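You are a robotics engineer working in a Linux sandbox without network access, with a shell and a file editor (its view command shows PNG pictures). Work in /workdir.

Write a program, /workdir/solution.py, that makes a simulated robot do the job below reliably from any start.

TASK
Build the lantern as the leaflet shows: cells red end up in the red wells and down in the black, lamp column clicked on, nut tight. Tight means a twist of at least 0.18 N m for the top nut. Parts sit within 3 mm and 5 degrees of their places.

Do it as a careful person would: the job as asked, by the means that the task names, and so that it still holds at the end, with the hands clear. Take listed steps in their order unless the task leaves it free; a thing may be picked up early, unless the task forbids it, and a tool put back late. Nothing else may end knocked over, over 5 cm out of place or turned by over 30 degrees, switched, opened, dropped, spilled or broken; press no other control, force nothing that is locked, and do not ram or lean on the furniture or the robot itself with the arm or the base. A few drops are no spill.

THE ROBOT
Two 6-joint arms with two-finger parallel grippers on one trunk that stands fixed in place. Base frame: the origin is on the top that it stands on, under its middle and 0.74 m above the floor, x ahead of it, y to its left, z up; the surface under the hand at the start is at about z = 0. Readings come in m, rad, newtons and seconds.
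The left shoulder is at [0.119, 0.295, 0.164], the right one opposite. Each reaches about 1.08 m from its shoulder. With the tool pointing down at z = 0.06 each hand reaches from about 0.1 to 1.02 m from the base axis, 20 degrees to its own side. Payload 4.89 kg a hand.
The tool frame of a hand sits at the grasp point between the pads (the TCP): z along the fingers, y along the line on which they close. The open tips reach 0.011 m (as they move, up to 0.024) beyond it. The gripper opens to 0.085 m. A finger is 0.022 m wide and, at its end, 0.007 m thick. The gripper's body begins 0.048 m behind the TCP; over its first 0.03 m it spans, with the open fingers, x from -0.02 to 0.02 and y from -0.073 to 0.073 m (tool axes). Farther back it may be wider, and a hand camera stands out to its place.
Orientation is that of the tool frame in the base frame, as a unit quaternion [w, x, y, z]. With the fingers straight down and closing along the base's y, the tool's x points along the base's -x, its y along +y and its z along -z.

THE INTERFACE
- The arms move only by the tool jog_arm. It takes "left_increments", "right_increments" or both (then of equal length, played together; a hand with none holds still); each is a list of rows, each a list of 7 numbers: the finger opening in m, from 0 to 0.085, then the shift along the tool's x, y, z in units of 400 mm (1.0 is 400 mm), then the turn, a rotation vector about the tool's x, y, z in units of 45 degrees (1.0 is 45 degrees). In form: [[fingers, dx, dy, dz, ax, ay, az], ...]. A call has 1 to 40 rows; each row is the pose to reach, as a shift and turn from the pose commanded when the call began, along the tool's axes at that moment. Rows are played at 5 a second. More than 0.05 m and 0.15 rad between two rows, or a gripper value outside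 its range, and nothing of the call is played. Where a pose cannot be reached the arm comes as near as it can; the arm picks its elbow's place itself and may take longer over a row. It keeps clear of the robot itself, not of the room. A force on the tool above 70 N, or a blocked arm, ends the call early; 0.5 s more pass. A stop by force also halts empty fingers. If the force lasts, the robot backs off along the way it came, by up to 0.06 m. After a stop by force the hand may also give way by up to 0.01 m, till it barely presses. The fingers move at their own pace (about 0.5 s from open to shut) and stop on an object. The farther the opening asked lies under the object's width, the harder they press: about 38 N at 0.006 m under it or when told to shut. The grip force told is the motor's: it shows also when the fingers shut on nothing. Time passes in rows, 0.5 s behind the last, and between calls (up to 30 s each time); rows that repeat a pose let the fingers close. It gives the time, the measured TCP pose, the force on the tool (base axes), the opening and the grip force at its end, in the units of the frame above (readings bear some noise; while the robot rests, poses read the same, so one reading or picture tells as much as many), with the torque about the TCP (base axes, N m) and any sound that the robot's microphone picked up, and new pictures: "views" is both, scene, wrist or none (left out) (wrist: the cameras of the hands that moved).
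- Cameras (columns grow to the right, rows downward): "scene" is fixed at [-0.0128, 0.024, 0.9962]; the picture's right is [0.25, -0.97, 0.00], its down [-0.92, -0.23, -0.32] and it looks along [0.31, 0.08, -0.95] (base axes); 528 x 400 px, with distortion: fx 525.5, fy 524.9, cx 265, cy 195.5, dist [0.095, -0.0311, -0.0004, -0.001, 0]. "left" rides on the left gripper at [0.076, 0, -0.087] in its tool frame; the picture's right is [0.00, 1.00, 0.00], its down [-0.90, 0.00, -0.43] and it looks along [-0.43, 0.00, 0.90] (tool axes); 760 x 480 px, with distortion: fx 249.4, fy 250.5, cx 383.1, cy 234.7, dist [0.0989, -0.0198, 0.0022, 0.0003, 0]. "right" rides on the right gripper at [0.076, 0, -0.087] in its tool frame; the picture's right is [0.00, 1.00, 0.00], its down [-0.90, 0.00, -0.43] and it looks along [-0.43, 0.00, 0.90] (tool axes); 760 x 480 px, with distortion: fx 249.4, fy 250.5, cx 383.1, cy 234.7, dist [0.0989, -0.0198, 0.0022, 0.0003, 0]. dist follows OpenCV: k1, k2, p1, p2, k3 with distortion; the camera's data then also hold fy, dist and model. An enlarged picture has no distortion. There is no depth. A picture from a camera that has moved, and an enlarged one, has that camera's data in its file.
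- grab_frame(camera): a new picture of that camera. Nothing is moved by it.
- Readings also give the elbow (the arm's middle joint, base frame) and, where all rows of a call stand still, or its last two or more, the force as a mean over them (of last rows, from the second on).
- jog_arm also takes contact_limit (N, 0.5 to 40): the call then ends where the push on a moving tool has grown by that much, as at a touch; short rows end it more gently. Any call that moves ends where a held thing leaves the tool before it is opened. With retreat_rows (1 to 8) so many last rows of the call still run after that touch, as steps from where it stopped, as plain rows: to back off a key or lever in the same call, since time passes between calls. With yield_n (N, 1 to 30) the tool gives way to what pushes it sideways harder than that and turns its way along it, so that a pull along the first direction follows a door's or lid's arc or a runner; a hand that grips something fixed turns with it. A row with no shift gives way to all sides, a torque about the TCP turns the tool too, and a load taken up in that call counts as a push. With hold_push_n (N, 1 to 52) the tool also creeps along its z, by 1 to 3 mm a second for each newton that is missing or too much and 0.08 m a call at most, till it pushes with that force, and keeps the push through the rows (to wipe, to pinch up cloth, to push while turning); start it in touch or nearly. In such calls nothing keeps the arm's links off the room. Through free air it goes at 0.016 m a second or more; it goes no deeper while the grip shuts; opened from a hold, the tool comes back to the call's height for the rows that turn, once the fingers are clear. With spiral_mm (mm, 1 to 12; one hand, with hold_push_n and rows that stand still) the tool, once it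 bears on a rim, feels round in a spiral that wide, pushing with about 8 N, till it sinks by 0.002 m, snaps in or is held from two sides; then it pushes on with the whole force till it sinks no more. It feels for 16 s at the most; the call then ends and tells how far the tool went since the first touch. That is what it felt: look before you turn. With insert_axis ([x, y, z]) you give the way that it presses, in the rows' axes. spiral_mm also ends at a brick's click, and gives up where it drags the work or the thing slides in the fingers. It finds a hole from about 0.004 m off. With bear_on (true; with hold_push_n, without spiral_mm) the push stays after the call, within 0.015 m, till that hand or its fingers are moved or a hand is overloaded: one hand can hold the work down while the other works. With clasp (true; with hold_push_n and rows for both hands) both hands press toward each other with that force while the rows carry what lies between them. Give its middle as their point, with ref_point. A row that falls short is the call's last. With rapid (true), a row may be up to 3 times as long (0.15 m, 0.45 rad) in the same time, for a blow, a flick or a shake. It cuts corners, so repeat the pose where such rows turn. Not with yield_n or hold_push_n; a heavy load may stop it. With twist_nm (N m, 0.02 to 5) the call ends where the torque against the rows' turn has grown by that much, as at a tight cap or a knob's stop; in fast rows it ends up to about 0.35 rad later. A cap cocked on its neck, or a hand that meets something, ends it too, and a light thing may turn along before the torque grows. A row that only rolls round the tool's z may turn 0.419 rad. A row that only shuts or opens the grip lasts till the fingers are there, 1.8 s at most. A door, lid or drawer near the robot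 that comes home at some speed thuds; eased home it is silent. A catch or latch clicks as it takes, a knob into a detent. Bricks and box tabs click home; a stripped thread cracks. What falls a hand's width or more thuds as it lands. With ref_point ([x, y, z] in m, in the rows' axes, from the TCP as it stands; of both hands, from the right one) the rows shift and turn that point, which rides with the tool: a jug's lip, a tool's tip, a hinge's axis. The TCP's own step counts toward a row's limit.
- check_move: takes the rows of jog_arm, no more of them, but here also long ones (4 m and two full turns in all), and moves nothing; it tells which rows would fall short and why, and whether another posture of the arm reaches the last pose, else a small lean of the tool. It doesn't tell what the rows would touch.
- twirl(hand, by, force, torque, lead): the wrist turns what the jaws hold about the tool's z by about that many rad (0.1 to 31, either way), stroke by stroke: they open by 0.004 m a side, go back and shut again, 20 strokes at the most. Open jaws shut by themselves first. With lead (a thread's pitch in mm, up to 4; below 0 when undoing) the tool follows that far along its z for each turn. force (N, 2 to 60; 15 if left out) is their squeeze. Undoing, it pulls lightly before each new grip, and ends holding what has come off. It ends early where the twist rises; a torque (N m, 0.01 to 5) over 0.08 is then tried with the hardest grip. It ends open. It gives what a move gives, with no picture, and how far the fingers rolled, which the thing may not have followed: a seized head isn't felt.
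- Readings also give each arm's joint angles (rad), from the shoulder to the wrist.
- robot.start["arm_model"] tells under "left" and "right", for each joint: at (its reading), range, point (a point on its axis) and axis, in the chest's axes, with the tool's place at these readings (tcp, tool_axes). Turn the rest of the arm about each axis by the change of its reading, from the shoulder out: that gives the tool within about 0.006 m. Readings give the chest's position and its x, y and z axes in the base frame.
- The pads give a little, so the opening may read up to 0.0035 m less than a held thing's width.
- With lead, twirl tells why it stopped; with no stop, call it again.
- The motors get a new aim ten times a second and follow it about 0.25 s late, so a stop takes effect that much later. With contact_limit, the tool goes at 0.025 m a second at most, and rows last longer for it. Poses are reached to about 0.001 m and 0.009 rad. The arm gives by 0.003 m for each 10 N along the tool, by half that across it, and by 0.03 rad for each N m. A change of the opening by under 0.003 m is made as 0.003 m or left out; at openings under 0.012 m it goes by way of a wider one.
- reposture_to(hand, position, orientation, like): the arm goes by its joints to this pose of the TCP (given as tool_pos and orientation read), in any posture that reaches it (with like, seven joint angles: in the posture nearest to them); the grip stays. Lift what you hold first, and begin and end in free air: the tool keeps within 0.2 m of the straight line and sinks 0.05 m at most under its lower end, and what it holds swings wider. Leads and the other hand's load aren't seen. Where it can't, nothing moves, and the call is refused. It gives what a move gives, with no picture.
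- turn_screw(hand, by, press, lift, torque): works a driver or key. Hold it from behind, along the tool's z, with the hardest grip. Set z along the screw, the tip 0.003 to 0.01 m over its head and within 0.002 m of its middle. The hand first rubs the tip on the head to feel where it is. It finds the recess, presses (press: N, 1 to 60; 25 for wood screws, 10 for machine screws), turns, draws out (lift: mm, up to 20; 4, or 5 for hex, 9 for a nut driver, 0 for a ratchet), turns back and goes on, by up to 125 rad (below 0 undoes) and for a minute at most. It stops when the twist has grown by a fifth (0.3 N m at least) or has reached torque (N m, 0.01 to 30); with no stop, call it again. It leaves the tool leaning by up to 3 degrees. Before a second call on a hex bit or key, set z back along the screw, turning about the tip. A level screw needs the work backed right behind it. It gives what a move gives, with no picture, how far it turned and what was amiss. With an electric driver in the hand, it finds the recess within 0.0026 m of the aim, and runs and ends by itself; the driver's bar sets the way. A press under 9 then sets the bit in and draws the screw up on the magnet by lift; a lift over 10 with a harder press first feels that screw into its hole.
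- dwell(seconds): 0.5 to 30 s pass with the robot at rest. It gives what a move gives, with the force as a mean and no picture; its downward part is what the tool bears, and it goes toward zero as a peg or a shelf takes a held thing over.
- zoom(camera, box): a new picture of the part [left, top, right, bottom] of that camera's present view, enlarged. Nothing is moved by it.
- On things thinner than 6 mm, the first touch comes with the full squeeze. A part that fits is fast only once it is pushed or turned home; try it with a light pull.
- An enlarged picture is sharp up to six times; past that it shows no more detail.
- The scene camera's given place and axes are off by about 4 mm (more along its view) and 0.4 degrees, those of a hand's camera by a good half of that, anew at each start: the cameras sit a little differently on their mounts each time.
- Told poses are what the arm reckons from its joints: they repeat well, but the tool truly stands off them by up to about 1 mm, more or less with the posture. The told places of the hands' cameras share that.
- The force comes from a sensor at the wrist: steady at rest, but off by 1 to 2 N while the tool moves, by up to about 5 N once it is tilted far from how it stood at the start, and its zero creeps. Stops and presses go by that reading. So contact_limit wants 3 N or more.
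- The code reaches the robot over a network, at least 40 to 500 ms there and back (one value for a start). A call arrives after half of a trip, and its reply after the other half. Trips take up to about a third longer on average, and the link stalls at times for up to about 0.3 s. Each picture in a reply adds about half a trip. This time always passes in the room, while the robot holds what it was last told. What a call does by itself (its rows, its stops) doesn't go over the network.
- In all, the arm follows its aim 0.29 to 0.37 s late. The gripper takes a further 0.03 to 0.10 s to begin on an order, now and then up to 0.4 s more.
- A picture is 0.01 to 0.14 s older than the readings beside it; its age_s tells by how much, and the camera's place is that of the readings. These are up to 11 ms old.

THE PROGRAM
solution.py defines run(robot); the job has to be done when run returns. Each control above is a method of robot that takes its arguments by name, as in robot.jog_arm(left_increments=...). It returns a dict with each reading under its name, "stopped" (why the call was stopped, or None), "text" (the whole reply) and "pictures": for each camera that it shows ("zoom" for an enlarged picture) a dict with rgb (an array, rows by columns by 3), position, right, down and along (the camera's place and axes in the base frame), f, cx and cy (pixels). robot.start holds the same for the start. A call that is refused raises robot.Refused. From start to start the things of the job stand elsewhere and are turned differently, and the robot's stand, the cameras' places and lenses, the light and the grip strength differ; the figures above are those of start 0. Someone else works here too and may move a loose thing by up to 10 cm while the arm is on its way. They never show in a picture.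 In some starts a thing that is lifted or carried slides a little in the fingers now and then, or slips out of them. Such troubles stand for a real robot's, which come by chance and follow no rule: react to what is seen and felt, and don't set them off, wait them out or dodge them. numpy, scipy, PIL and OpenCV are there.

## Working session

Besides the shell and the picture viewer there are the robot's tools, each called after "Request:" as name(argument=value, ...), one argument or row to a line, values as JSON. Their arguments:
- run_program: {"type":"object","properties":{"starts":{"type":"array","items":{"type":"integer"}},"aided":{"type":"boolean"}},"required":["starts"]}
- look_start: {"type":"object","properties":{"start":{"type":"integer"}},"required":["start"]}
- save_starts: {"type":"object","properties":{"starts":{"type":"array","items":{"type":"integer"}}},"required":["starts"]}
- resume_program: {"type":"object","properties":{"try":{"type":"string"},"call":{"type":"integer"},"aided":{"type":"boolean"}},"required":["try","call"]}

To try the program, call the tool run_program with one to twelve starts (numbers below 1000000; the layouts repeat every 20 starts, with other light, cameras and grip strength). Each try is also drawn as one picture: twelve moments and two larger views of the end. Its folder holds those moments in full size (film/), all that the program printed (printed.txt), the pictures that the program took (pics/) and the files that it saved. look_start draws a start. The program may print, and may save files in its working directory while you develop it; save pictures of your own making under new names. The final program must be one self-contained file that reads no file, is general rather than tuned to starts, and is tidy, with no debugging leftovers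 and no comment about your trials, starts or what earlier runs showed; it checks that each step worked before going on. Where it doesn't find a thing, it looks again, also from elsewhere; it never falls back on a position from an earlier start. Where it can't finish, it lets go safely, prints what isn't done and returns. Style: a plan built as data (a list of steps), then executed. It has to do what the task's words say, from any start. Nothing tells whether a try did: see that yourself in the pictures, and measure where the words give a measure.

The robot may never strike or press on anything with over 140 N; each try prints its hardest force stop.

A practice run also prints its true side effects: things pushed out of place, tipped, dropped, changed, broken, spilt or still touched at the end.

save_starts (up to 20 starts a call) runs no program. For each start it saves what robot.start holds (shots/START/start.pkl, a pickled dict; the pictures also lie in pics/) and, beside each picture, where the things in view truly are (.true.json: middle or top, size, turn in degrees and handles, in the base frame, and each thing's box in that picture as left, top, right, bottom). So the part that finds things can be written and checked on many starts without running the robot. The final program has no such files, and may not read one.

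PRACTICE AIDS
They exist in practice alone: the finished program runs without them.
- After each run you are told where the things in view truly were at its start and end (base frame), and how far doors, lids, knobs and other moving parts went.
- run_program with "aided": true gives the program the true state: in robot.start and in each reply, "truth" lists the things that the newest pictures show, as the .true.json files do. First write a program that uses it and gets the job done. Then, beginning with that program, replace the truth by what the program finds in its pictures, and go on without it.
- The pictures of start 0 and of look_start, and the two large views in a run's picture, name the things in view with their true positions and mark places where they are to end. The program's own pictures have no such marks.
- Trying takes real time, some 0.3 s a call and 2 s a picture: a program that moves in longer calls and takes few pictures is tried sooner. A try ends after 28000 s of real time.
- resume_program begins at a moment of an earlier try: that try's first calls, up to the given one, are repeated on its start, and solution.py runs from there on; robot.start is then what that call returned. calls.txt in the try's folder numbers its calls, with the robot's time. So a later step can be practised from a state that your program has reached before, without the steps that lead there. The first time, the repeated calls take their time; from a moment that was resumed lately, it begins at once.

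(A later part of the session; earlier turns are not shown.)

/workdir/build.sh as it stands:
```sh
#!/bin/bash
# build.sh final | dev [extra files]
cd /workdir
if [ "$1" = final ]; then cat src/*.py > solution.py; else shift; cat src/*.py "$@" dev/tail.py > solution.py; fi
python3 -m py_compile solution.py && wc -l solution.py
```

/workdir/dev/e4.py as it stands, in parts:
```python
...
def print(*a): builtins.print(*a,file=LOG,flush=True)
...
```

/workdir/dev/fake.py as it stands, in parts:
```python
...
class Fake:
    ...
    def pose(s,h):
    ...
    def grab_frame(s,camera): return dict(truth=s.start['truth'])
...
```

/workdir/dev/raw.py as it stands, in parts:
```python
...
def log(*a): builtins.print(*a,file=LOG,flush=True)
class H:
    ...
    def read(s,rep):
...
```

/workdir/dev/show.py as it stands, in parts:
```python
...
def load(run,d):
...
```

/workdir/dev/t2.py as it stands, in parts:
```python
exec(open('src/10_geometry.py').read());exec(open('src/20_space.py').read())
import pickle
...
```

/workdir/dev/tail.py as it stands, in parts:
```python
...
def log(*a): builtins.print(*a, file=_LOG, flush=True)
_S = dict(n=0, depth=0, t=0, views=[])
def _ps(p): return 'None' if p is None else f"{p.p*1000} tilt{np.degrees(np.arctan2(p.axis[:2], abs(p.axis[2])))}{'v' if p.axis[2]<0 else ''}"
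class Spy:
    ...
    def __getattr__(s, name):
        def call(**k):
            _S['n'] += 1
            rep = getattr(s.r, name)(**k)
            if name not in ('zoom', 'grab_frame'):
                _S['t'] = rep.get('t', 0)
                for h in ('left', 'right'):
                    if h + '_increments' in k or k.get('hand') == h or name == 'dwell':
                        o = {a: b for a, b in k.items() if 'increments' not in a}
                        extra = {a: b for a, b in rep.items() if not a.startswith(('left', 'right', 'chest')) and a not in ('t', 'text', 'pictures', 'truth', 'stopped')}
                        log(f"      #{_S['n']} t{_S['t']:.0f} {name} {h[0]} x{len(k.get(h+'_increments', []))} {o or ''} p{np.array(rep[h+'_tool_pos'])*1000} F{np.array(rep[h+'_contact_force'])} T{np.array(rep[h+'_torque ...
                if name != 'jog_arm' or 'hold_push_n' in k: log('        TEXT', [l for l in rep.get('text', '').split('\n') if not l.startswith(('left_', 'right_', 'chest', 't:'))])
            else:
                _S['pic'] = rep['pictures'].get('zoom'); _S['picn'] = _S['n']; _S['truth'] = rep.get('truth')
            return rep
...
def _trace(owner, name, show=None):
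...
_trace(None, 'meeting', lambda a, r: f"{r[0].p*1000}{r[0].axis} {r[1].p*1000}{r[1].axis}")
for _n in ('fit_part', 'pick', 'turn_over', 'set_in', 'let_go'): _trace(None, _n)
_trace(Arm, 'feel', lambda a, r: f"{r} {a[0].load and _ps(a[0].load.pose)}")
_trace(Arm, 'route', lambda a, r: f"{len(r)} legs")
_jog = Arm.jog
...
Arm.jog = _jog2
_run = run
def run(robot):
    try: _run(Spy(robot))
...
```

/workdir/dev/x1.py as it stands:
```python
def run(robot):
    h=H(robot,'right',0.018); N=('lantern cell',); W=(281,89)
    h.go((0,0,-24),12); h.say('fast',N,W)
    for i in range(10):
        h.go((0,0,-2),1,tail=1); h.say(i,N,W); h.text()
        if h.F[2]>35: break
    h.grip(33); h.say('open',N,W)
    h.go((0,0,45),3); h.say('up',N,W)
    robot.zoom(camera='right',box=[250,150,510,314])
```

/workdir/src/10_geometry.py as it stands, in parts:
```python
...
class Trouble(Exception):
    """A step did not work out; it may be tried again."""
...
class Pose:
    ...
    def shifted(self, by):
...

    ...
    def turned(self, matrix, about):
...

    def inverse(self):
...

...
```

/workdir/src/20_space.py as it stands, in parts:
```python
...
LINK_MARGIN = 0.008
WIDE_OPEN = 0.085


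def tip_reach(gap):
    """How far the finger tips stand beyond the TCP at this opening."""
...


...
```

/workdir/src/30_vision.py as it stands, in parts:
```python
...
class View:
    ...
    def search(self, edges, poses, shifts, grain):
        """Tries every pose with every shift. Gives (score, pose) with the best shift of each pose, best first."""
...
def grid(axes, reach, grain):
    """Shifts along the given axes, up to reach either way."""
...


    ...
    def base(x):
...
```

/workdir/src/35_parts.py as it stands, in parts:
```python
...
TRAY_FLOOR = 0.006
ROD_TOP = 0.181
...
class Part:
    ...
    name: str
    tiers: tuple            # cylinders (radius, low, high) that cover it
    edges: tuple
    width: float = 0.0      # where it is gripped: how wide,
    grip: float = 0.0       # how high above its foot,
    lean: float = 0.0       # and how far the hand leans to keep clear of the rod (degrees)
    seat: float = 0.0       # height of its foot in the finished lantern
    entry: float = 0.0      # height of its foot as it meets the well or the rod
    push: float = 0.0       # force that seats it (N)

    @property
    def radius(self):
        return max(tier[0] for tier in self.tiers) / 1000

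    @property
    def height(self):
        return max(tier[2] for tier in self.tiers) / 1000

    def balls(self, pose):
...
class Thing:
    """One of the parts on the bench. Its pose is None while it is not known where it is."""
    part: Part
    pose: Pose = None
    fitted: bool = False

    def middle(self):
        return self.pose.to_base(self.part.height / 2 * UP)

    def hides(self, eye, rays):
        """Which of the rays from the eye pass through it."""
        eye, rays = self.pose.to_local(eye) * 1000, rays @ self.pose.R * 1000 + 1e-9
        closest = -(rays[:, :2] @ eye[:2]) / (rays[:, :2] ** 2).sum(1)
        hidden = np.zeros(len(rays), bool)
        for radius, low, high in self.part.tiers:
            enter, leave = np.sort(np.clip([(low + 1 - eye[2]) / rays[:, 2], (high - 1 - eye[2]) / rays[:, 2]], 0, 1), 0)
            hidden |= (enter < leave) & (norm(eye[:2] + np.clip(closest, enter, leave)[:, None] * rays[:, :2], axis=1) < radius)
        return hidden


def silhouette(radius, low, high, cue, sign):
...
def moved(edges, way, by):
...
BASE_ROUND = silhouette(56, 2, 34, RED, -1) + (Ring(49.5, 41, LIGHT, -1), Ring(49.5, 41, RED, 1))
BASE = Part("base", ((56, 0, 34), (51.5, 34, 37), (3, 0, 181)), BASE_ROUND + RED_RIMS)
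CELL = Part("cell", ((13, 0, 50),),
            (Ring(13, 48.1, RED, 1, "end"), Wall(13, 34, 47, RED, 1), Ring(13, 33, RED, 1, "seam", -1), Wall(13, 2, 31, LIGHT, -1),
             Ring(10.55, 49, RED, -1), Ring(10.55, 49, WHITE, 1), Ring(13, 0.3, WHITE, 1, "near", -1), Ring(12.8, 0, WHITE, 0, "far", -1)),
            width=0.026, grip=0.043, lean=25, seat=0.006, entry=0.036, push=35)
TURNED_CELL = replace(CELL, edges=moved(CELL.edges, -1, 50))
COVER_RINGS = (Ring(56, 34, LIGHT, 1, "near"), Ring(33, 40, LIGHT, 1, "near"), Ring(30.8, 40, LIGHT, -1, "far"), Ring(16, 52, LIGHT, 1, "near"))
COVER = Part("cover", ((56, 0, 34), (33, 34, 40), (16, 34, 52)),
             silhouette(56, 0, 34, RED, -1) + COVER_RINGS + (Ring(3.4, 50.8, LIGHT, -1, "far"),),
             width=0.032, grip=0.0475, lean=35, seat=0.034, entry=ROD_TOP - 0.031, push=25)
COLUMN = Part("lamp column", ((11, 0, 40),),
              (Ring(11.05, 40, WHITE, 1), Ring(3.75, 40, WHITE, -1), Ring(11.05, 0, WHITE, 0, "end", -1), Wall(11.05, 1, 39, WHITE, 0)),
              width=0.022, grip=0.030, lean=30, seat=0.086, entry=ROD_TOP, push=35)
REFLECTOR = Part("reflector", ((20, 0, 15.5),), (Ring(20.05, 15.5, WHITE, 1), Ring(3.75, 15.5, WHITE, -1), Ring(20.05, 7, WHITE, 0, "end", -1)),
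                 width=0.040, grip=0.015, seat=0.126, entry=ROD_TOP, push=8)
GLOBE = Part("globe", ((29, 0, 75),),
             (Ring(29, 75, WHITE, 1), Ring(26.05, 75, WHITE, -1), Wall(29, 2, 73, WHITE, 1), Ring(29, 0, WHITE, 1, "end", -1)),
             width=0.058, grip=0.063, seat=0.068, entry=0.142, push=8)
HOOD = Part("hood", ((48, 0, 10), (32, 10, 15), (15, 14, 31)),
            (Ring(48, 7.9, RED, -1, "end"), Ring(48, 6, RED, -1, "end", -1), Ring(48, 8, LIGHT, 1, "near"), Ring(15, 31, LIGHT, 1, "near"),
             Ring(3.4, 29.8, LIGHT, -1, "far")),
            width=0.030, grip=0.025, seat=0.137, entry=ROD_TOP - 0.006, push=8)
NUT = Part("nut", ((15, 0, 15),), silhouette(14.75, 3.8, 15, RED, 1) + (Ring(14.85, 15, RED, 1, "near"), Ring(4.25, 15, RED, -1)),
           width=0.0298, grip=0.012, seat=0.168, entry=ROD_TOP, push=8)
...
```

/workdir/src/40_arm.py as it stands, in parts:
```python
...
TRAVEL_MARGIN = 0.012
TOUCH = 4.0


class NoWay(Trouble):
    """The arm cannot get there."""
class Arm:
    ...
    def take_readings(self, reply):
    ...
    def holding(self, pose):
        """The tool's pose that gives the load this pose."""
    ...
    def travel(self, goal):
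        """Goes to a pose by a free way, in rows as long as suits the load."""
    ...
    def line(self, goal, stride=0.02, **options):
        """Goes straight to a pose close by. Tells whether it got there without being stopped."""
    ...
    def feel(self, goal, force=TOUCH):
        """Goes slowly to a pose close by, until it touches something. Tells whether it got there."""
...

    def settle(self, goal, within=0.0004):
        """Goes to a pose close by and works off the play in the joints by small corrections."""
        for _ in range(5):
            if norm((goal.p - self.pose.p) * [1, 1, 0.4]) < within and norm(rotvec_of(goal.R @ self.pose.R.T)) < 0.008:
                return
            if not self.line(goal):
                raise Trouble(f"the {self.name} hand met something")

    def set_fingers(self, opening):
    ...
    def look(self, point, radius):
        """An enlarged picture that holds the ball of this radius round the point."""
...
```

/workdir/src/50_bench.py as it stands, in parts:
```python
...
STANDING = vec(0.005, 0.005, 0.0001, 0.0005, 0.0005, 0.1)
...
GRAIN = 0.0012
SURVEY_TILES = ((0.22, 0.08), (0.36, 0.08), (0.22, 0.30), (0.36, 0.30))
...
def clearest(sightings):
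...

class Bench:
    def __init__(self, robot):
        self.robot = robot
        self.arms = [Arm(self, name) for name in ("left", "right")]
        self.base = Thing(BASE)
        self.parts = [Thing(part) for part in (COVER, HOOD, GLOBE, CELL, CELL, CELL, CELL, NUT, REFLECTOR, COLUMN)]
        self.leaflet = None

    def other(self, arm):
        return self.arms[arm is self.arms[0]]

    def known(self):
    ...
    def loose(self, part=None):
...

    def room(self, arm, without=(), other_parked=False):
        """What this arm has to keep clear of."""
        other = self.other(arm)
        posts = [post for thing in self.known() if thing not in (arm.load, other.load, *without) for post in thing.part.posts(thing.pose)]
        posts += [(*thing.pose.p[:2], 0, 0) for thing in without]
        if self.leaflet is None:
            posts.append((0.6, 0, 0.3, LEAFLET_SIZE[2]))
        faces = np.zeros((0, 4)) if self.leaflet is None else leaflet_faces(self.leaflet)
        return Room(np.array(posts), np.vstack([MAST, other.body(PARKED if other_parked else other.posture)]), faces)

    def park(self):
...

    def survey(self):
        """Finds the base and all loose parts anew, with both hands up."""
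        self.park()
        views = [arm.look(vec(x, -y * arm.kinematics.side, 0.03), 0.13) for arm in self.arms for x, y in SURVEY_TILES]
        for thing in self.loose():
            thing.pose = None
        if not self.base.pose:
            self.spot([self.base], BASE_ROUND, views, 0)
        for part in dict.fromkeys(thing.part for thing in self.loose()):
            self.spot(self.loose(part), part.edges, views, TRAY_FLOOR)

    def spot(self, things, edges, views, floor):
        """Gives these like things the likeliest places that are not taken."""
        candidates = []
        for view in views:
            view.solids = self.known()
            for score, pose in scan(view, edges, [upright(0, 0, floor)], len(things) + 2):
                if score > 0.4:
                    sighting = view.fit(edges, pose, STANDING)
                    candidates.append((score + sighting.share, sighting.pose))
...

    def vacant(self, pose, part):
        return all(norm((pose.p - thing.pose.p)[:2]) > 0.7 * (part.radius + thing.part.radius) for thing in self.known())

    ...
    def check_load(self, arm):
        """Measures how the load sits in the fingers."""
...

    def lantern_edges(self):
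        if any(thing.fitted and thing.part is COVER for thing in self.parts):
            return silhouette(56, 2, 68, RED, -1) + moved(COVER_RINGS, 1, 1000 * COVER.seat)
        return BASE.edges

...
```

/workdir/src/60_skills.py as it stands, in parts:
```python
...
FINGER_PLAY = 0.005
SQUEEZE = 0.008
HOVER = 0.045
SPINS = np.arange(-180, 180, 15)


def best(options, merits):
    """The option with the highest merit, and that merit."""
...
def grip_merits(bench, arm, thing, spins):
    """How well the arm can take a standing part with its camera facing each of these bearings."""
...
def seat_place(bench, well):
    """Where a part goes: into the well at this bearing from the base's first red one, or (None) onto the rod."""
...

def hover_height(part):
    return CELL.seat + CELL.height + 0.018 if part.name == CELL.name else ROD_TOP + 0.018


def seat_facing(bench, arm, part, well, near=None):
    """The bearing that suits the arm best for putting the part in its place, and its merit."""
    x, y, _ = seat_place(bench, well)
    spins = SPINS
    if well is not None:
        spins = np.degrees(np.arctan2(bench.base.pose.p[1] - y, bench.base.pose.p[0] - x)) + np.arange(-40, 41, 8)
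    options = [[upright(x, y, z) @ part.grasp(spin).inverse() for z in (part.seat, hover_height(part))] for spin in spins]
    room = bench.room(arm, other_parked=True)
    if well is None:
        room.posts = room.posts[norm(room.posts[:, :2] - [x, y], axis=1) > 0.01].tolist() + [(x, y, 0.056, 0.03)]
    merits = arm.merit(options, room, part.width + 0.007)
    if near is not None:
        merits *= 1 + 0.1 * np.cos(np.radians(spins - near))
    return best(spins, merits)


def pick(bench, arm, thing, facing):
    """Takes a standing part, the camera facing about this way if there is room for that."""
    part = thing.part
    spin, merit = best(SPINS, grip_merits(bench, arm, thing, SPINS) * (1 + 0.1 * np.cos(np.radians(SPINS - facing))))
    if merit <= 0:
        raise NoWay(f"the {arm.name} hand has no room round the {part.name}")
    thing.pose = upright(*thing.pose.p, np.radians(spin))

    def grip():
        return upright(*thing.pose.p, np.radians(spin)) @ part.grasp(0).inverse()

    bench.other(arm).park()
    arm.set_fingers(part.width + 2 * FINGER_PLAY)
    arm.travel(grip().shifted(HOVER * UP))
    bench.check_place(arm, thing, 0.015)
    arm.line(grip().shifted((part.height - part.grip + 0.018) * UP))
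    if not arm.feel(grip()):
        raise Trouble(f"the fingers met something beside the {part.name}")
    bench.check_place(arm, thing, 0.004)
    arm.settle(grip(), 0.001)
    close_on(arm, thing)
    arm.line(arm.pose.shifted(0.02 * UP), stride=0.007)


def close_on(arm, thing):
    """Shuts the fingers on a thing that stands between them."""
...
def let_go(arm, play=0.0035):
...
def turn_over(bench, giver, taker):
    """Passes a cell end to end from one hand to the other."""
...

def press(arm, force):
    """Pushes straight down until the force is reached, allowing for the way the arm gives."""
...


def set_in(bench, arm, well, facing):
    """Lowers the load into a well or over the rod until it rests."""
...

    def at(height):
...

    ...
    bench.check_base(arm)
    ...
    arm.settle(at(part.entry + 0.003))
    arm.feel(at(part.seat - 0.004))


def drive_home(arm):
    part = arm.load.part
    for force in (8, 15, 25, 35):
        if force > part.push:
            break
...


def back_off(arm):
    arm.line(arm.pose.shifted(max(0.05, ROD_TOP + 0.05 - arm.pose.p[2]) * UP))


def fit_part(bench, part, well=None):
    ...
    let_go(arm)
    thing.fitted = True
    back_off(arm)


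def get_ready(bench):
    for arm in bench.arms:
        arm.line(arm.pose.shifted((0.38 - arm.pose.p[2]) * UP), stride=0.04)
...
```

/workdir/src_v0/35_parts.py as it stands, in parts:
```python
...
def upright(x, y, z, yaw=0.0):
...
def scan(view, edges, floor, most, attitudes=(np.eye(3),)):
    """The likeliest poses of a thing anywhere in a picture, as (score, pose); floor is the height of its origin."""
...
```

```bash
cd /workdir
python3 - <<'EOF'
import re
p='src/40_arm.py'; s=open(p).read()
s=s.replace('''TOUCH = 4.0
''','''TOUCH = 4.0
GIVE_ALONG, GIVE_ACROSS = 0.0003, 0.00015
''')
s=s.replace('''    def settle(self, goal''','''    def sink(self, depth, force):
        """Goes down by depth, or until it pushes with this force, giving way to the sides. Gives the height that it got to.

        The push is taken off again at the end.
        """
        lowest, zero, push = self.pose.p[2] - depth, self.force, np.zeros(3)
        for _ in range(60):
            left = self.pose.p[2] - lowest
            if left < 0.0005 or push[2] > force - 1:
                break
            if push[2] < TOUCH / 2 and left > 0.008 and not self.reply["stopped"]:
                self.feel(self.pose.shifted(-left * UP))
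            else:
                step = min(left + 0.001, 0.005, 0.0007 + 0.0002 * (force - push[2]))
                self.line(self.pose.shifted(0.8 * GIVE_ACROSS * push * [1, 1, 0] - step * UP))
            push = self.force - zero
        height = self.pose.p[2]
        self.line(self.pose.shifted(GIVE_ACROSS * push + (GIVE_ALONG - GIVE_ACROSS) * (push @ self.pose.axis) * self.pose.axis))
        return height

    def settle(self, goal''')
open(p,'w').write(s)

p='src/35_parts.py'; s=open(p).read()
s=s.replace("seat=0.006, entry=0.036, push=35","seat=0.012, entry=0.036, push=45, spread=0.0")
s=s.replace('''    push: float = 0.0       # force that seats it (N)
''','''    push: float = 0.0       # force that seats it (N)
    spread: float = 0.009   # opening of the fingers whose tips press on its top
''')
s=s.replace("seat=0.086, entry=ROD_TOP, push=35","seat=0.086, entry=ROD_TOP, push=50")
s=s.replace("seat=0.068, entry=0.142, push=8","seat=0.068, entry=0.142, push=8, spread=0.049")
open(p,'w').write(s)

p='src/60_skills.py'; s=open(p).read()
a=s.index("def press(arm, force)"); b=s.index("def set_in(")
s=s[:a]+s[b:]
s=s.replace('''    arm.feel(at(part.seat - 0.004))
''','''    arm.sink(thing.pose.p[2] - part.seat + 0.006, min(part.push, GRIP_PUSH))
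''')
a=s.index("def drive_home"); b=s.index("def back_off")
s=s[:a]+'''def press_home(arm, thing):
    """Presses on the top of a part with the finger tips. Gives the height of its foot."""
    part, R = thing.part, arm.pose.R
    top = thing.pose.p + part.height * UP
    edge = tip_reach(part.spread) * R[:, 2] - FINGER_WIDTH / 2 * np.clip(R[2, 0] / 0.05, -1, 1) * R[:, 0]
    arm.line(Pose(vec(*arm.pose.p[:2], (top - edge)[2] + 0.008), R))
    arm.set_fingers(part.spread)
    arm.settle(Pose(top - edge + 0.005 * UP, R), 0.001)
    return arm.sink(top[2] - part.height - part.seat + 0.012, part.push) + edge[2] - part.height


'''+s[b:]
s=s.replace('''    drive_home(arm)
    let_go(arm)
    thing.fitted = True
''','''    thing.fitted = True
    if part is NUT:
        return arm
    let_go(arm)
    thing.pose.p[2] = press_home(arm, thing)
''')
s=s.replace("HOVER = 0.045\n","HOVER = 0.045\nGRIP_PUSH = 20\n")
open(p,'w').write(s)
p='src/20_space.py'; s=open(p).read()
s=s.replace("WIDE_OPEN = 0.085\n","WIDE_OPEN, FINGER_WIDTH = 0.085, 0.022\n")
open(p,'w').write(s)

p='dev/tail.py'; s=open(p).read()
s=s.replace("""and a not in ('t', 'text', 'pictures', 'truth', 'stopped')}""","""and a not in ('t', 'text', 'pictures', 'truth') and not a.startswith('stop')}""")
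s=s.replace("_trace(Arm, 'route'","_trace(Arm, 'sink', lambda a, r: f\"{r*1000:.1f} {a[0].load and _ps(a[0].load.pose)}\")\n_trace(None, 'press_home', lambda a, r: f\"foot {r*1000:.1f}\")\n_trace(Arm, 'route'")
s=s.replace("_run = run\n",'''_PARTS = dict(BASE=BASE, CELL=CELL, TURNED_CELL=TURNED_CELL, COVER=COVER, COLUMN=COLUMN, REFLECTOR=REFLECTOR, GLOBE=GLOBE, HOOD=HOOD, NUT=NUT)
_STATES = {}
def _enc(v, b):
    if isinstance(v, Pose): return ('Pose', v.p.copy(), v.R.copy())
    if isinstance(v, Part): return ('Part', [k for k, p in _PARTS.items() if p is v][0])
    if isinstance(v, Thing): return ('Thing', ([b.base] + b.parts).index(v))
    return ('raw', v)
def _dec(v, b):
    return Pose(v[1], v[2]) if v[0] == 'Pose' else _PARTS[v[1]] if v[0] == 'Part' else ([b.base] + b.parts)[v[1]] if v[0] == 'Thing' else v[1]
def _owners(b): return [b, *b.arms, b.base, *b.parts]
def dump_state(b, tag):
    skip = ('robot', 'bench', 'arms', 'parts', 'base', 'kinematics', 'reply')
    st = [{k: _enc(v, b) for k, v in vars(o).items() if k not in skip} for o in _owners(b)]
    for d in st:
        if 'lens' in d: d['lens'] = ('raw', dict(d['lens'][1], rgb=np.zeros(d['lens'][1]['rgb'].shape[:2] + (0,))))
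    _STATES[_S['n']] = pickle.dumps((tag, st)); log(f"STATE {_S['n']} {tag}")
    pickle.dump(_STATES, open('states.pkl', 'wb'))
def load_state(robot):
    import base64
    tag, st = pickle.loads(base64.b64decode(_STATE)); _S['n'] = _STATE_N
    robot.start['pictures'] = {h: st[1 + i]['lens'][1] for i, h in enumerate(('left', 'right'))}
    b = Bench(robot)
    for o, d in zip(_owners(b), st):
        for k, v in d.items(): setattr(o, k, _dec(v, b))
    for a in b.arms: a.take_readings(robot.start)
    return b
_run = run
''')
open(p,'w').write(s)
EOF
cat > dev/resume.sh <<'EOF'
#!/bin/bash
# resume.sh run call extra.py : builds a dev solution that starts from a dumped state
cd /workdir
python3 -c "
import pickle,base64
print('_STATE_N = $2');print('_STATE =',repr(base64.b64encode(pickle.load(open('runs/$1/states.pkl','rb'))[$2])))" > /tmp/state.py
./build.sh dev /tmp/state.py ${@:3}
EOF
chmod +x dev/resume.sh
cat > dev/p1.py <<'EOF'
SEQ = [(CELL, 0), (CELL, 180), (TURNED_CELL, 90), (TURNED_CELL, 270), (COVER, None), (COLUMN, None), (REFLECTOR, None), (GLOBE, None), (HOOD, None), (NUT, None)]
def truth(robot, cam):
    T = robot.grab_frame(camera=cam).get('truth', [])
    log('   TRUTH', ' | '.join(f"{t['name'][-6:]}{(np.array(t['centre'][:2])*1000).round()}{(np.array(t['foot_top_z'])*1000).round()}t{t['tilt']}y{t['yaw']}" for t in T if 'tilt' in t and 'tray' not in t['name'] and 'leaflet' not in t['name'] and np.hypot(*(np.array(t['centre'][:2]) - BENCH.base.pose.p[:2])) < 0.06))
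def run(robot):
    global BENCH
    if '_STATE' in globals(): bench = load_state(robot)
    else:
        bench = Bench(robot)
        get_ready(bench)
    BENCH = bench
    done = sum(t.fitted for t in bench.parts)
    for part, well in SEQ[done:]:
        dump_state(bench, part.name)
        fit_part(bench, part, well)
        truth(robot, min(bench.arms, key=lambda a: a.pose.p[2]).name)
    dump_state(bench, 'end')
EOF
./build.sh dev dev/p1.py
```

```text
1345 solution.py
```

Request:
run_program(
  starts=[0],
  aided=true,
)

```text
start 0: the program ran to its end; ended at 50 s after 25 calls; force stops 0; side effects: none; picture: runs/016_start0/film.png
truly, at the start (base frame, m): lantern base middle [0.258, 0.071, 0.091], turned -7.0 degrees; lantern cell middle [0.21, 0.335, 0.031], turned 180.0 degrees; lantern cell middle [0.21, 0.275, 0.031], turned 180.0 degrees; lantern cell middle [0.27, 0.335, 0.031], turned 180.0 degrees; lantern cell middle [0.27, 0.275, 0.031], turned 180.0 degrees; cell cover middle [0.237, -0.092, 0.032], turned 180.0 degrees; reflector cone middle [0.24, 0.22, 0.014], turned 180.0 degrees; lantern globe middle [0.235, -0.215, 0.044], turned 180.0 degrees; lantern hood middle [0.361, -0.13, 0.022], turned 180.0 degrees; lamp column middle [0.33, 0.335, 0.026], turned 180.0 degrees; top nut middle [0.33, 0.235, 0.014], turned 180.0 degrees; blue shorts middle [0.371, 0.591, 0.034], its own corners (two of the hem, then the upper outer ends) [[0.382, 0.637, 0.001], [0.252, 0.628, 0.001], [0.253, 0.523, 0.005], [0.401, 0.498, 0.002]], the middle of its top edge [0.295, 0.571, 0.001], 18% lying open; lantern leaflet middle [0.579, 0.132, 0.133], turned -82.0 degrees; cell tray middle [0.27, 0.28, 0.007], turned -90.0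 degrees; globe tray middle [0.295, -0.15, 0.007], turned -90.0 degrees
truly, at the end (base frame, m): lantern base middle [0.178, 0.082, 0.091], turned -7.0 degrees; lantern cell middle [0.21, 0.335, 0.031], turned 180.0 degrees; lantern cell middle [0.21, 0.275, 0.031], turned 180.0 degrees; lantern cell middle [0.27, 0.335, 0.031], turned 180.0 degrees; lantern cell middle [0.27, 0.275, 0.031], turned 180.0 degrees; cell cover middle [0.237, -0.092, 0.032], turned 180.0 degrees; reflector cone middle [0.24, 0.22, 0.014], turned 180.0 degrees; lantern globe middle [0.235, -0.215, 0.044], turned 180.0 degrees; lantern hood middle [0.361, -0.13, 0.022], turned 180.0 degrees; lamp column middle [0.33, 0.335, 0.026], turned 180.0 degrees; top nut middle [0.33, 0.235, 0.014], turned 180.0 degrees; cell tray middle [0.27, 0.28, 0.007], turned -90.0 degrees; globe tray middle [0.295, -0.15, 0.007], turned -90.0 degrees
CRASH ~~~~~~~~~~~~~^^^^^
  File "solution.py", line 1268, in g
    try: r = f(*a, **k)
             ~^^^^^^^^^
  File "solution.py", line 950, in calibrate
    raise Trouble(f"the {arm.name} camera has too few good views of the base")
<run_path>.Trouble: the left camera has too few good views of the base
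```

```bash
cd /workdir && grep -v -E "^ +(#|step|route|feel)" runs/016_start0/log.txt | cut -c1-260
```

```text
route left 1 legs cpu0.0
route right 1 legs cpu0.0
find_leaflet [488. 116.   0.] tilt[0. 0.] cpu2.4
survey base [253.  64.  -0.] | cover [240. -92.   6.] | hood [ 356. -138.    6.] | globe [ 238. -215.    6.] | cell [205. 269.   6.] | cell [265. 269.   6.] | cell [265. 329.   6.] | cell [205. 329.   6.] | nut [325. 228.   6.] | reflector [235. 214.   6.] | l
  !! calibrate the left camera has too few good views of the base
Traceback (most recent call last):
  File "solution.py", line 1343, in run
    try: _run(Spy(robot))
         ~~~~^^^^^^^^^^^^
  File "solution.py", line 1225, in run
    get_ready(bench)
    ~~~~~~~~~^^^^^^^
  File "solution.py", line 1214, in get_ready
    bench.calibrate(arm)
    ~~~~~~~~~~~~~~~^^^^^
  File "solution.py", line 1268, in g
    try: r = f(*a, **k)
             ~^^^^^^^^^
  File "solution.py", line 950, in calibrate
    raise Trouble(f"the {arm.name} camera has too few good views of the base")
<run_path>.Trouble: the left camera has too few good views of the base
```

```bash
cd /workdir && cat runs/016_start0/calls.txt | tr '\n' ';'; grep -E "^ +#" runs/016_start0/log.txt | cut -c1-90; python3 dev/show.py runs/016_start0 18 20 23 25
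```

```text
1 1.6 s jog_arm;2 2.8 s jog_arm;3 5.5 s jog_arm;4 8.3 s jog_arm;5 8.4 s zoom;6 9.6 s zoom;7 10.7 s zoom;8 10.8 s zoom;9 11.0 s zoom;10 11.1 s zoom;11 11.2 s zoom;12 11.4 s zoom;13 11.5 s zoom;14 11.7 s zoom;15 29.9 s jog_arm;16 30.0 s zoom;17 33.8 s jog_arm;18 33.9 s zoom;19 37.5 s jog_arm;20 37.6 s zoom;21 43.2 s jog_arm;22 46.4 s jog_arm;23 46.5 s zoom;24 49.9 s jog_arm;25 50.0 s zoom;      #1 t2 jog_arm l x4  p[422.1 442.3 380.1] F[ 0.9 -0.4 -0.5] T[ 6. 12.  1.] gap85.1/0.
      #2 t3 jog_arm r x2  p[386.2  46.8 380. ] F[ 0.8  0.  -0.4] T[ 0. 11. -3.] gap85.1/0.
      #3 t6 jog_arm l x10  p[279.4 197.3 625.5] F[-0.1 -0.2  0.3] T[ 3. -2.  0.] gap85.1/0
      #4 t8 jog_arm r x10  p[ 279.7 -196.7  625.3] F[0.5 0.7 0.3] T[-10.   8.  -1.] gap85.
      #15 t30 jog_arm l x11  p[321.2  64.1 237.3] F[ 0.4 -1.4  0.2] T[20.  4. -3.] gap85.1
      #17 t34 jog_arm l x14  p[252.8  93.3 260.9] F[ 0.2 -1.3  0.7] T[24.  1.  1.] gap85.1
      #19 t38 jog_arm l x13  p[205.9  47.  248.2] F[ 1.  -0.5  0.6] T[ 6. 15.  0.] gap85.1
      #21 t43 jog_arm l x23  p[239.6  66.1 251.8] F[ 0.5 -0.5  0.2] T[6. 8. 2.] gap85.1/0.
      #22 t46 jog_arm l x12  p[254.7  76.1 253. ] F[-0.2 -1.3  0.6] T[15. -4.  0.] gap85.1
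      #24 t50 jog_arm l x12  p[185.2  64.3 343.6] F[ 1.4 -0.9 -0.3] T[12. 19.  2.] gap85.1
```

View /workdir/runs/016_start0/film.png

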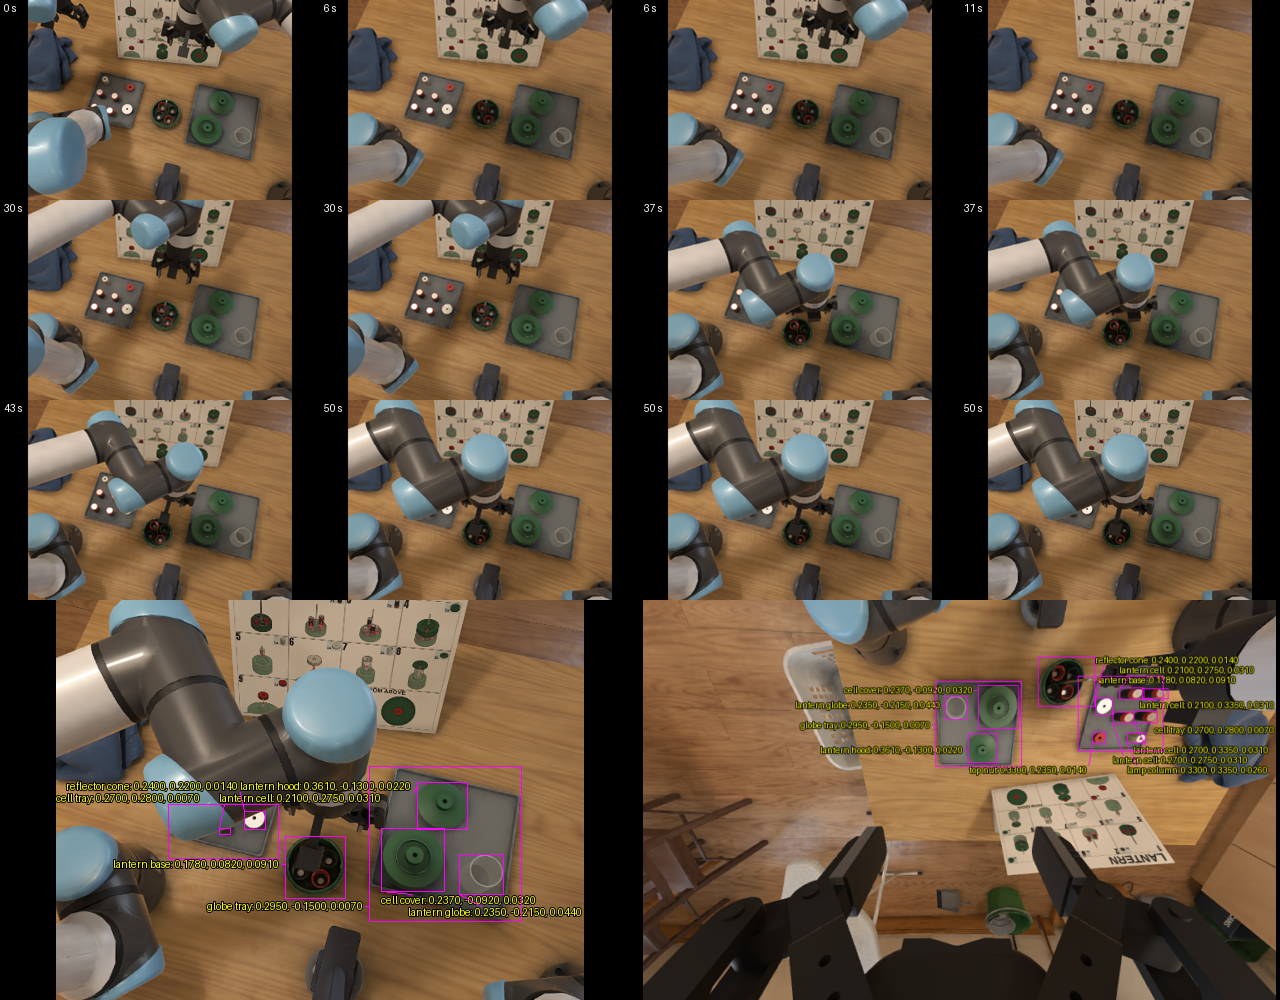

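```bash
cd /workdir
python3 - <<'EOF'
p='src/35_parts.py'; s=open(p).read()
s=s.replace('''    """One of the parts on the bench. Its pose is None while it is not known where it is."""
    part: Part
    pose: Pose = None
    fitted: bool = False
''','''    """One of the parts on the bench. Its pose is None while it is not known where it is."""
    part: Part
    pose: Pose = None
    fitted: bool = False
    well: float = None
''')
open(p,'w').write(s)

p='src/50_bench.py'; s=open(p).read()
s=s.replace('''        self.leaflet = None

    def other''','''        self.leaflet = None
        self.homes = []

    def other''')
s=s.replace('''    def room(self, arm''','''    def fitted(self, part, well=None):
        return next((thing for thing in self.parts if thing.fitted and thing.part is part and thing.well == well), None)

    def room(self, arm''')
a=s.index("    def survey(self)"); b=s.index("    def vacant(")
s=s[:a]+'''    def survey(self):
        """Finds the lantern and all loose parts anew, with both hands up."""
        self.park()
        views = [arm.look(vec(x, -y * arm.kinematics.side, 0.03), 0.13) for arm in self.arms for x, y in SURVEY_TILES]
        for thing in self.loose():
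            thing.pose = None
        places = likely_places(views, self.lantern_edges(rough=True), 0, 2)
        if not places:
            raise Trouble("the base is not in sight")
        self.move_lantern(Pose(places[0].p, self.base.pose.R) if self.base.pose else places[0])
        for part in dict.fromkeys(thing.part for thing in self.loose()):
            for view in views:
                view.solids = self.known()
            things = [thing for thing in self.loose(part) if thing.part is part]
            for pose in likely_places(views, part.edges, TRAY_FLOOR, len(things) + 2):
                if things and self.vacant(pose, part):
                    things.pop(0).pose = pose

'''+s[b:]
s=s.replace('''class Bench:''','''def likely_places(views, edges, floor, most):
    """Where a thing with these edges may stand, the likeliest place first."""
    found = []
    for view in views:
        for score, pose in scan(view, edges, [upright(0, 0, floor)], most):
            if score > 0.4:
                sighting = view.fit(edges, pose, STANDING)
                found.append((score + sighting.share, sighting.pose))
    return [pose for quality, pose in sorted(found, key=lambda item: -item[0]) if quality > 1.2]


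class Bench:''')
a=s.index("    def lantern_edges(self)")
s=s[:a]+'''    def lantern_edges(self, rough=False):
        """The edges by which the lantern is found as it now stands."""
        if self.fitted(HOOD):
            return moved(HOOD.edges, 1, 1000 * HOOD.seat)
        if self.fitted(COVER):
            return silhouette(56, 2, 1000 * COVER.seat + 34, RED, -1) + moved(COVER_RINGS, 1, 1000 * COVER.seat)
        return BASE_ROUND if rough else BASE.edges

    def move_lantern(self, pose):
        for thing in self.parts:
            if thing.fitted:
                thing.pose = pose @ self.base.pose.inverse() @ thing.pose
        self.base.pose = pose

    def check_base(self, arm, reach=0.008):
        """Measures where the lantern stands and, while its wells show, how it is turned."""
        base, edges = self.base, self.lantern_edges()
        view = arm.look(base.pose.p + (HOOD.seat if self.fitted(HOOD) else 0.035) * UP, 0.067 + reach)
        view.solids = [thing for thing in self.known() if thing is arm.load or
                       thing is not base and thing.part is not GLOBE and not (thing.fitted and thing.part in (COVER, HOOD))]
        turns = [0] if self.fitted(COVER) else np.radians(np.arange(-90, 90, 5))
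        starts = view.search(edges, [base.pose @ upright(0, 0, 0, yaw) for yaw in turns], grid([X, Y], reach, GRAIN), GRAIN)
        sighting = clearest(view.fit(edges, pose, STANDING) for _, pose in starts[:3])
        if sighting.share < 0.45:
            raise Trouble("the base is not where it was")
        self.move_lantern(upright(*sighting.pose.p[:2], 0, np.arctan2(sighting.pose.R[1, 0], sighting.pose.R[0, 0])))
'''
open(p,'w').write(s)

p='src/60_skills.py'; s=open(p).read()
a=s.index("def hover_height"); b=s.index("def seat_facing")
s=s[:a]+s[b:]
s=s.replace("GRIP_PUSH = 20\n","OVER_ROD = ROD_TOP + 0.018\nGRIP_PUSH = 20\nSEAT_PLAY = 0.0025\n")
s=s.replace("for z in (part.seat, hover_height(part))]","for z in (part.seat, OVER_ROD)]")
s=s.replace('''    close_on(arm, thing)
    arm.line(arm.pose.shifted(0.02 * UP), stride=0.007)
''','''    close_on(arm, thing)
    bench.homes.append(thing.pose.p)
    arm.line(arm.pose.shifted(0.02 * UP), stride=0.007)
''')
a=s.index("def set_in(")
s=s[:a]+'''def set_down(bench, arm):
    """Stands the load on a place from which a part was taken before."""
    thing, part = arm.load, arm.load.part
    others = [other for other in bench.known() if other is not thing]
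    homes = [home for home in bench.homes
             if all(norm((home - other.pose.p)[:2]) > part.radius + other.part.radius + 0.004 for other in others)]
    grips = [arm.holding(upright(*home, spin)) for home in homes for spin in np.radians(SPINS)]
    if not grips:
        raise NoWay(f"there is no free place for the {part.name}")
    room = bench.room(arm)
    grip, merit = best(grips, arm.merit([(grip, grip.shifted(HOVER * UP)) for grip in grips], room, part.width + 2 * FINGER_PLAY))
    arm.travel(grip.shifted(HOVER * UP))
    arm.feel(grip.shifted(-0.015 * UP))
    let_go(arm)
    arm.line(arm.pose.shifted(HOVER * UP))


def set_in(bench, arm, well, facing):
    """Lowers the load into a well or over the rod, as far as it goes in the fingers."""
    thing, part = arm.load, arm.load.part

    def at(height):
        return arm.holding(upright(*seat_place(bench, well)[:2], height, np.radians(facing)))

    arm.travel(at(OVER_ROD))
    bench.check_base(arm)
    bench.check_load(arm)
    arm.line(at(OVER_ROD))
    if well is not None:
        arm.line(at(part.seat + part.height + 0.018))
        bench.check_base(arm)
        bench.check_load(arm)
        arm.line(at(thing.pose.p[2]))
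    arm.line(at(part.entry + 0.008))
    bench.check_load(arm)
    arm.settle(at(part.entry + 0.003))
    arm.sink(thing.pose.p[2] - part.seat + 0.006, min(part.push, GRIP_PUSH))


def press_home(arm, thing):
    """Presses on the top of a part with the finger tips. Gives the height of its foot."""
    part, R = thing.part, arm.pose.R
    top = thing.pose.p + part.height * UP
    edge = tip_reach(part.spread) * R[:, 2] - FINGER_WIDTH / 2 * np.clip(R[2, 0] / 0.05, -1, 1) * R[:, 0]
    arm.line(Pose(vec(*arm.pose.p[:2], (top - edge)[2] + 0.008), R))
    arm.set_fingers(part.spread)
    arm.settle(Pose(top - edge + 0.005 * UP, R), 0.001)
    return arm.sink(top[2] - part.height - part.seat + 0.012, part.push) + edge[2] - part.height


def back_off(arm):
    arm.line(arm.pose.shifted(max(0.05, ROD_TOP + 0.05 - arm.pose.p[2]) * UP))


def fetch(bench, part, well):
    """Gets such a part, the right way up, into the hand that is best placed to fit it. Gives that arm and its bearing."""
    options = []
    for arm in bench.arms:
        facing, merit = seat_facing(bench, arm, part, well)
        for thing in bench.loose(part):
            if thing.pose:
                picker = arm if thing.part is part else bench.other(arm)
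                mine, others = (grip_merits(bench, hand, thing, SPINS).max() for hand in (picker, bench.other(picker)))
                options.append((merit * mine * (1.2 - 0.2 * others) * (1 if picker is arm else 0.5), arm, picker, thing, facing))
    merit, arm, picker, thing, facing = max(options, key=lambda option: option[0], default=(0,) * 5)
    if merit <= 0:
        raise Trouble(f"no {part.name} is in sight and in reach")
    pick(bench, picker, thing, facing if picker is arm else 90 * picker.kinematics.side)
    if picker is not arm:
        turn_over(bench, picker, arm)
    return arm, facing


def fit_part(bench, part, well=None):
    arm, facing = fetch(bench, part, well)
    thing = arm.load
    set_in(bench, arm, well, facing)
    thing.fitted, thing.well = True, well
    if part is NUT:
        return arm
    let_go(arm)
    thing.pose.p[2] = press_home(arm, thing)
    back_off(arm)


def raise_hands(bench):
    for arm in bench.arms:
        arm.line(arm.pose.shifted(max(0, 0.38 - arm.pose.p[2]) * UP), stride=0.04)
    bench.park()


def calibrate(bench, index):
    bench.calibrate(bench.arms[index])
    bench.park()


def start_over(bench):
    """Takes the hands out of whatever they were at, puts down what they hold and looks at everything anew."""
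    for arm in bench.arms:
        if not arm.load and arm.pose.p[2] < 0.25:
            arm.set_fingers(max(arm.opening, arm.gap + 0.007))
            arm.feel(arm.pose.shifted(-HOVER * arm.pose.axis), 10)
    for arm in bench.arms:
        if arm.load:
            if norm((arm.load.pose.p - bench.base.pose.p)[:2]) < BASE.radius:
                arm.line(arm.pose.shifted(max(0, OVER_ROD - arm.load.pose.p[2]) * UP))
            bench.other(arm).park()
            set_down(bench, arm)
    bench.survey()


'''
open(p,'w').write(s)
EOF
cat > src/70_plan.py <<'EOF'
# ---------------------------------------------------------------- the plan

ATTEMPTS = 5

PLAN = [
    ("raise the hands", raise_hands),
    ("find the leaflet", Bench.find_leaflet),
    ("find the parts", Bench.survey),
    ("calibrate the left camera", calibrate, 0),
    ("calibrate the right camera", calibrate, 1),
    ("cell into the first red well, red end up", fit_part, CELL, 0),
    ("cell into the second red well, red end up", fit_part, CELL, 180),
    ("cell into the first black well, red end down", fit_part, TURNED_CELL, 90),
    ("cell into the second black well, red end down", fit_part, TURNED_CELL, 270),
    ("cover over the cells", fit_part, COVER),
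    ("lamp column clicked on", fit_part, COLUMN),
    ("reflector on the column", fit_part, REFLECTOR),
    ("globe on the cover", fit_part, GLOBE),
    ("hood on the globe", fit_part, HOOD),
    ("nut on the rod", fit_part, NUT),
]


def carry_out(bench, what, action, *details):
    """Does one step of the plan, starting over when it goes wrong. Tells whether it is done."""
    for attempt in range(ATTEMPTS):
        try:
            if attempt:
                start_over(bench)
            action(bench, *details)
            return True
        except (Trouble, bench.robot.Refused) as trouble:
            print(f"{what}: {trouble}")
    return False


def run(robot):
    bench = Bench(robot)
    for index, step in enumerate(PLAN):
        if not carry_out(bench, *step):
            print("Not done:", "; ".join(what for what, *_ in PLAN[index:]))
            break
EOF
cat > dev/p1.py <<'EOF'
# dev: state dumps and truth logs round every step; resumes from an embedded state
def truth(bench):
    cam = min(bench.arms, key=lambda a: a.pose.p[2]).name
    if 'truth' not in bench.robot.start or not bench.base.pose: return
    T = bench.robot.grab_frame(camera=cam).get('truth', [])
    log('   TRUTH', ' | '.join(f"{t['name'][-6:]}{(np.array(t['centre'][:2])*1000).round()}{(np.array(t['foot_top_z'])*1000).round()}t{t['tilt']}y{t['yaw']}" for t in T if 'tilt' in t and 'tray' not in t['name'] and 'leaflet' not in t['name'] and np.hypot(*(np.array(t['centre'][:2]) - bench.base.pose.p[:2])) < 0.06))
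_carry_out, _run0, _Bench = carry_out, run, Bench
def carry_out(bench, what, *rest):
    dump_state(bench, what)
    r = _carry_out(bench, what, *rest)
    truth(bench)
    if what == PLAN[-1][0]: dump_state(bench, 'end')
    return r
def run(robot):
    global PLAN
    if '_STATE' in globals():
        tag, bench = load_state(robot)
        PLAN = PLAN[[s[0] for s in PLAN].index(tag):]
        Bench.__new__ = lambda cls, r: bench
        Bench.__init__ = lambda self, r: None
    _run0(robot)
EOF
sed -i "s/^    return b$/    return tag, b/" dev/tail.py
python3 - <<'EOF'
p='/workdir/dev/tail.py'; s=open(p).read()
s=s.replace("for _n in ('fit_part', 'pick', 'turn_over', 'set_in', 'let_go'): _trace(None, _n)","for _n in ('fetch', 'pick', 'turn_over', 'set_in', 'let_go', 'set_down', 'start_over'): _trace(None, _n)\nPLAN = [(w, getattr(Bench, f.__name__) if f.__qualname__.startswith('Bench') else f, *r) for w, f, *r in PLAN]")
s=s.replace("_S = dict(","def print(*a): builtins.print(*a); log('PRINT', *a)\n_S = dict(")
open(p,'w').write(s)
EOF
cat > dev/sum.sh <<'EOF'
#!/bin/bash
grep -v -E "^ +(#|step|route|feel|TEXT)" $1/log.txt | cut -c1-${2:-200}
EOF
chmod +x dev/sum.sh; ./build.sh dev dev/p1.py
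```

```text
1454 solution.py
```

Request:
run_program(
  starts=[0],
  aided=true,
)

```text
start 0: the program ran to its end; ended at 681 s after 465 calls; force stops 0; side effects: lantern nut is still touched; picture: runs/017_start0/film.png
truly, at the start (base frame, m): lantern base middle [0.258, 0.071, 0.091], turned -7.0 degrees; lantern cell middle [0.21, 0.335, 0.031], turned 180.0 degrees; lantern cell middle [0.21, 0.275, 0.031], turned 180.0 degrees; lantern cell middle [0.27, 0.335, 0.031], turned 180.0 degrees; lantern cell middle [0.27, 0.275, 0.031], turned 180.0 degrees; cell cover middle [0.237, -0.092, 0.032], turned 180.0 degrees; reflector cone middle [0.24, 0.22, 0.014], turned 180.0 degrees; lantern globe middle [0.235, -0.215, 0.044], turned 180.0 degrees; lantern hood middle [0.361, -0.13, 0.022], turned 180.0 degrees; lamp column middle [0.33, 0.335, 0.026], turned 180.0 degrees; top nut middle [0.33, 0.235, 0.014], turned 180.0 degrees; blue shorts middle [0.371, 0.591, 0.034], its own corners (two of the hem, then the upper outer ends) [[0.382, 0.637, 0.001], [0.252, 0.628, 0.001], [0.253, 0.523, 0.005], [0.401, 0.498, 0.002]], the middle of its top edge [0.295, 0.571, 0.001], 18% lying open; lantern leaflet middle [0.579, 0.132, 0.133], turned -82.0 degrees; cell tray middle [0.27, 0.28, 0.007], turned -90.0 degrees; globe tray middle [0.295, -0.15, 0.007], turned -90.0 degrees
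truly, at the end (base frame, m): lantern base middle [0.26, 0.07, 0.091], turned -7.0 degrees; cell cover middle [0.26, 0.07, 0.06], turned 180.0 degrees; lantern hood middle [0.26, 0.07, 0.153], turned 158.0 degrees; top nut middle [0.26, 0.07, 0.181], turned 180.0 degrees; cell tray middle [0.27, 0.28, 0.007], turned -90.0 degrees; globe tray middle [0.295, -0.15, 0.007], turned -90.0 degrees; lantern leaflet middle [0.579, 0.132, 0.133], turned -82.0 degrees
```

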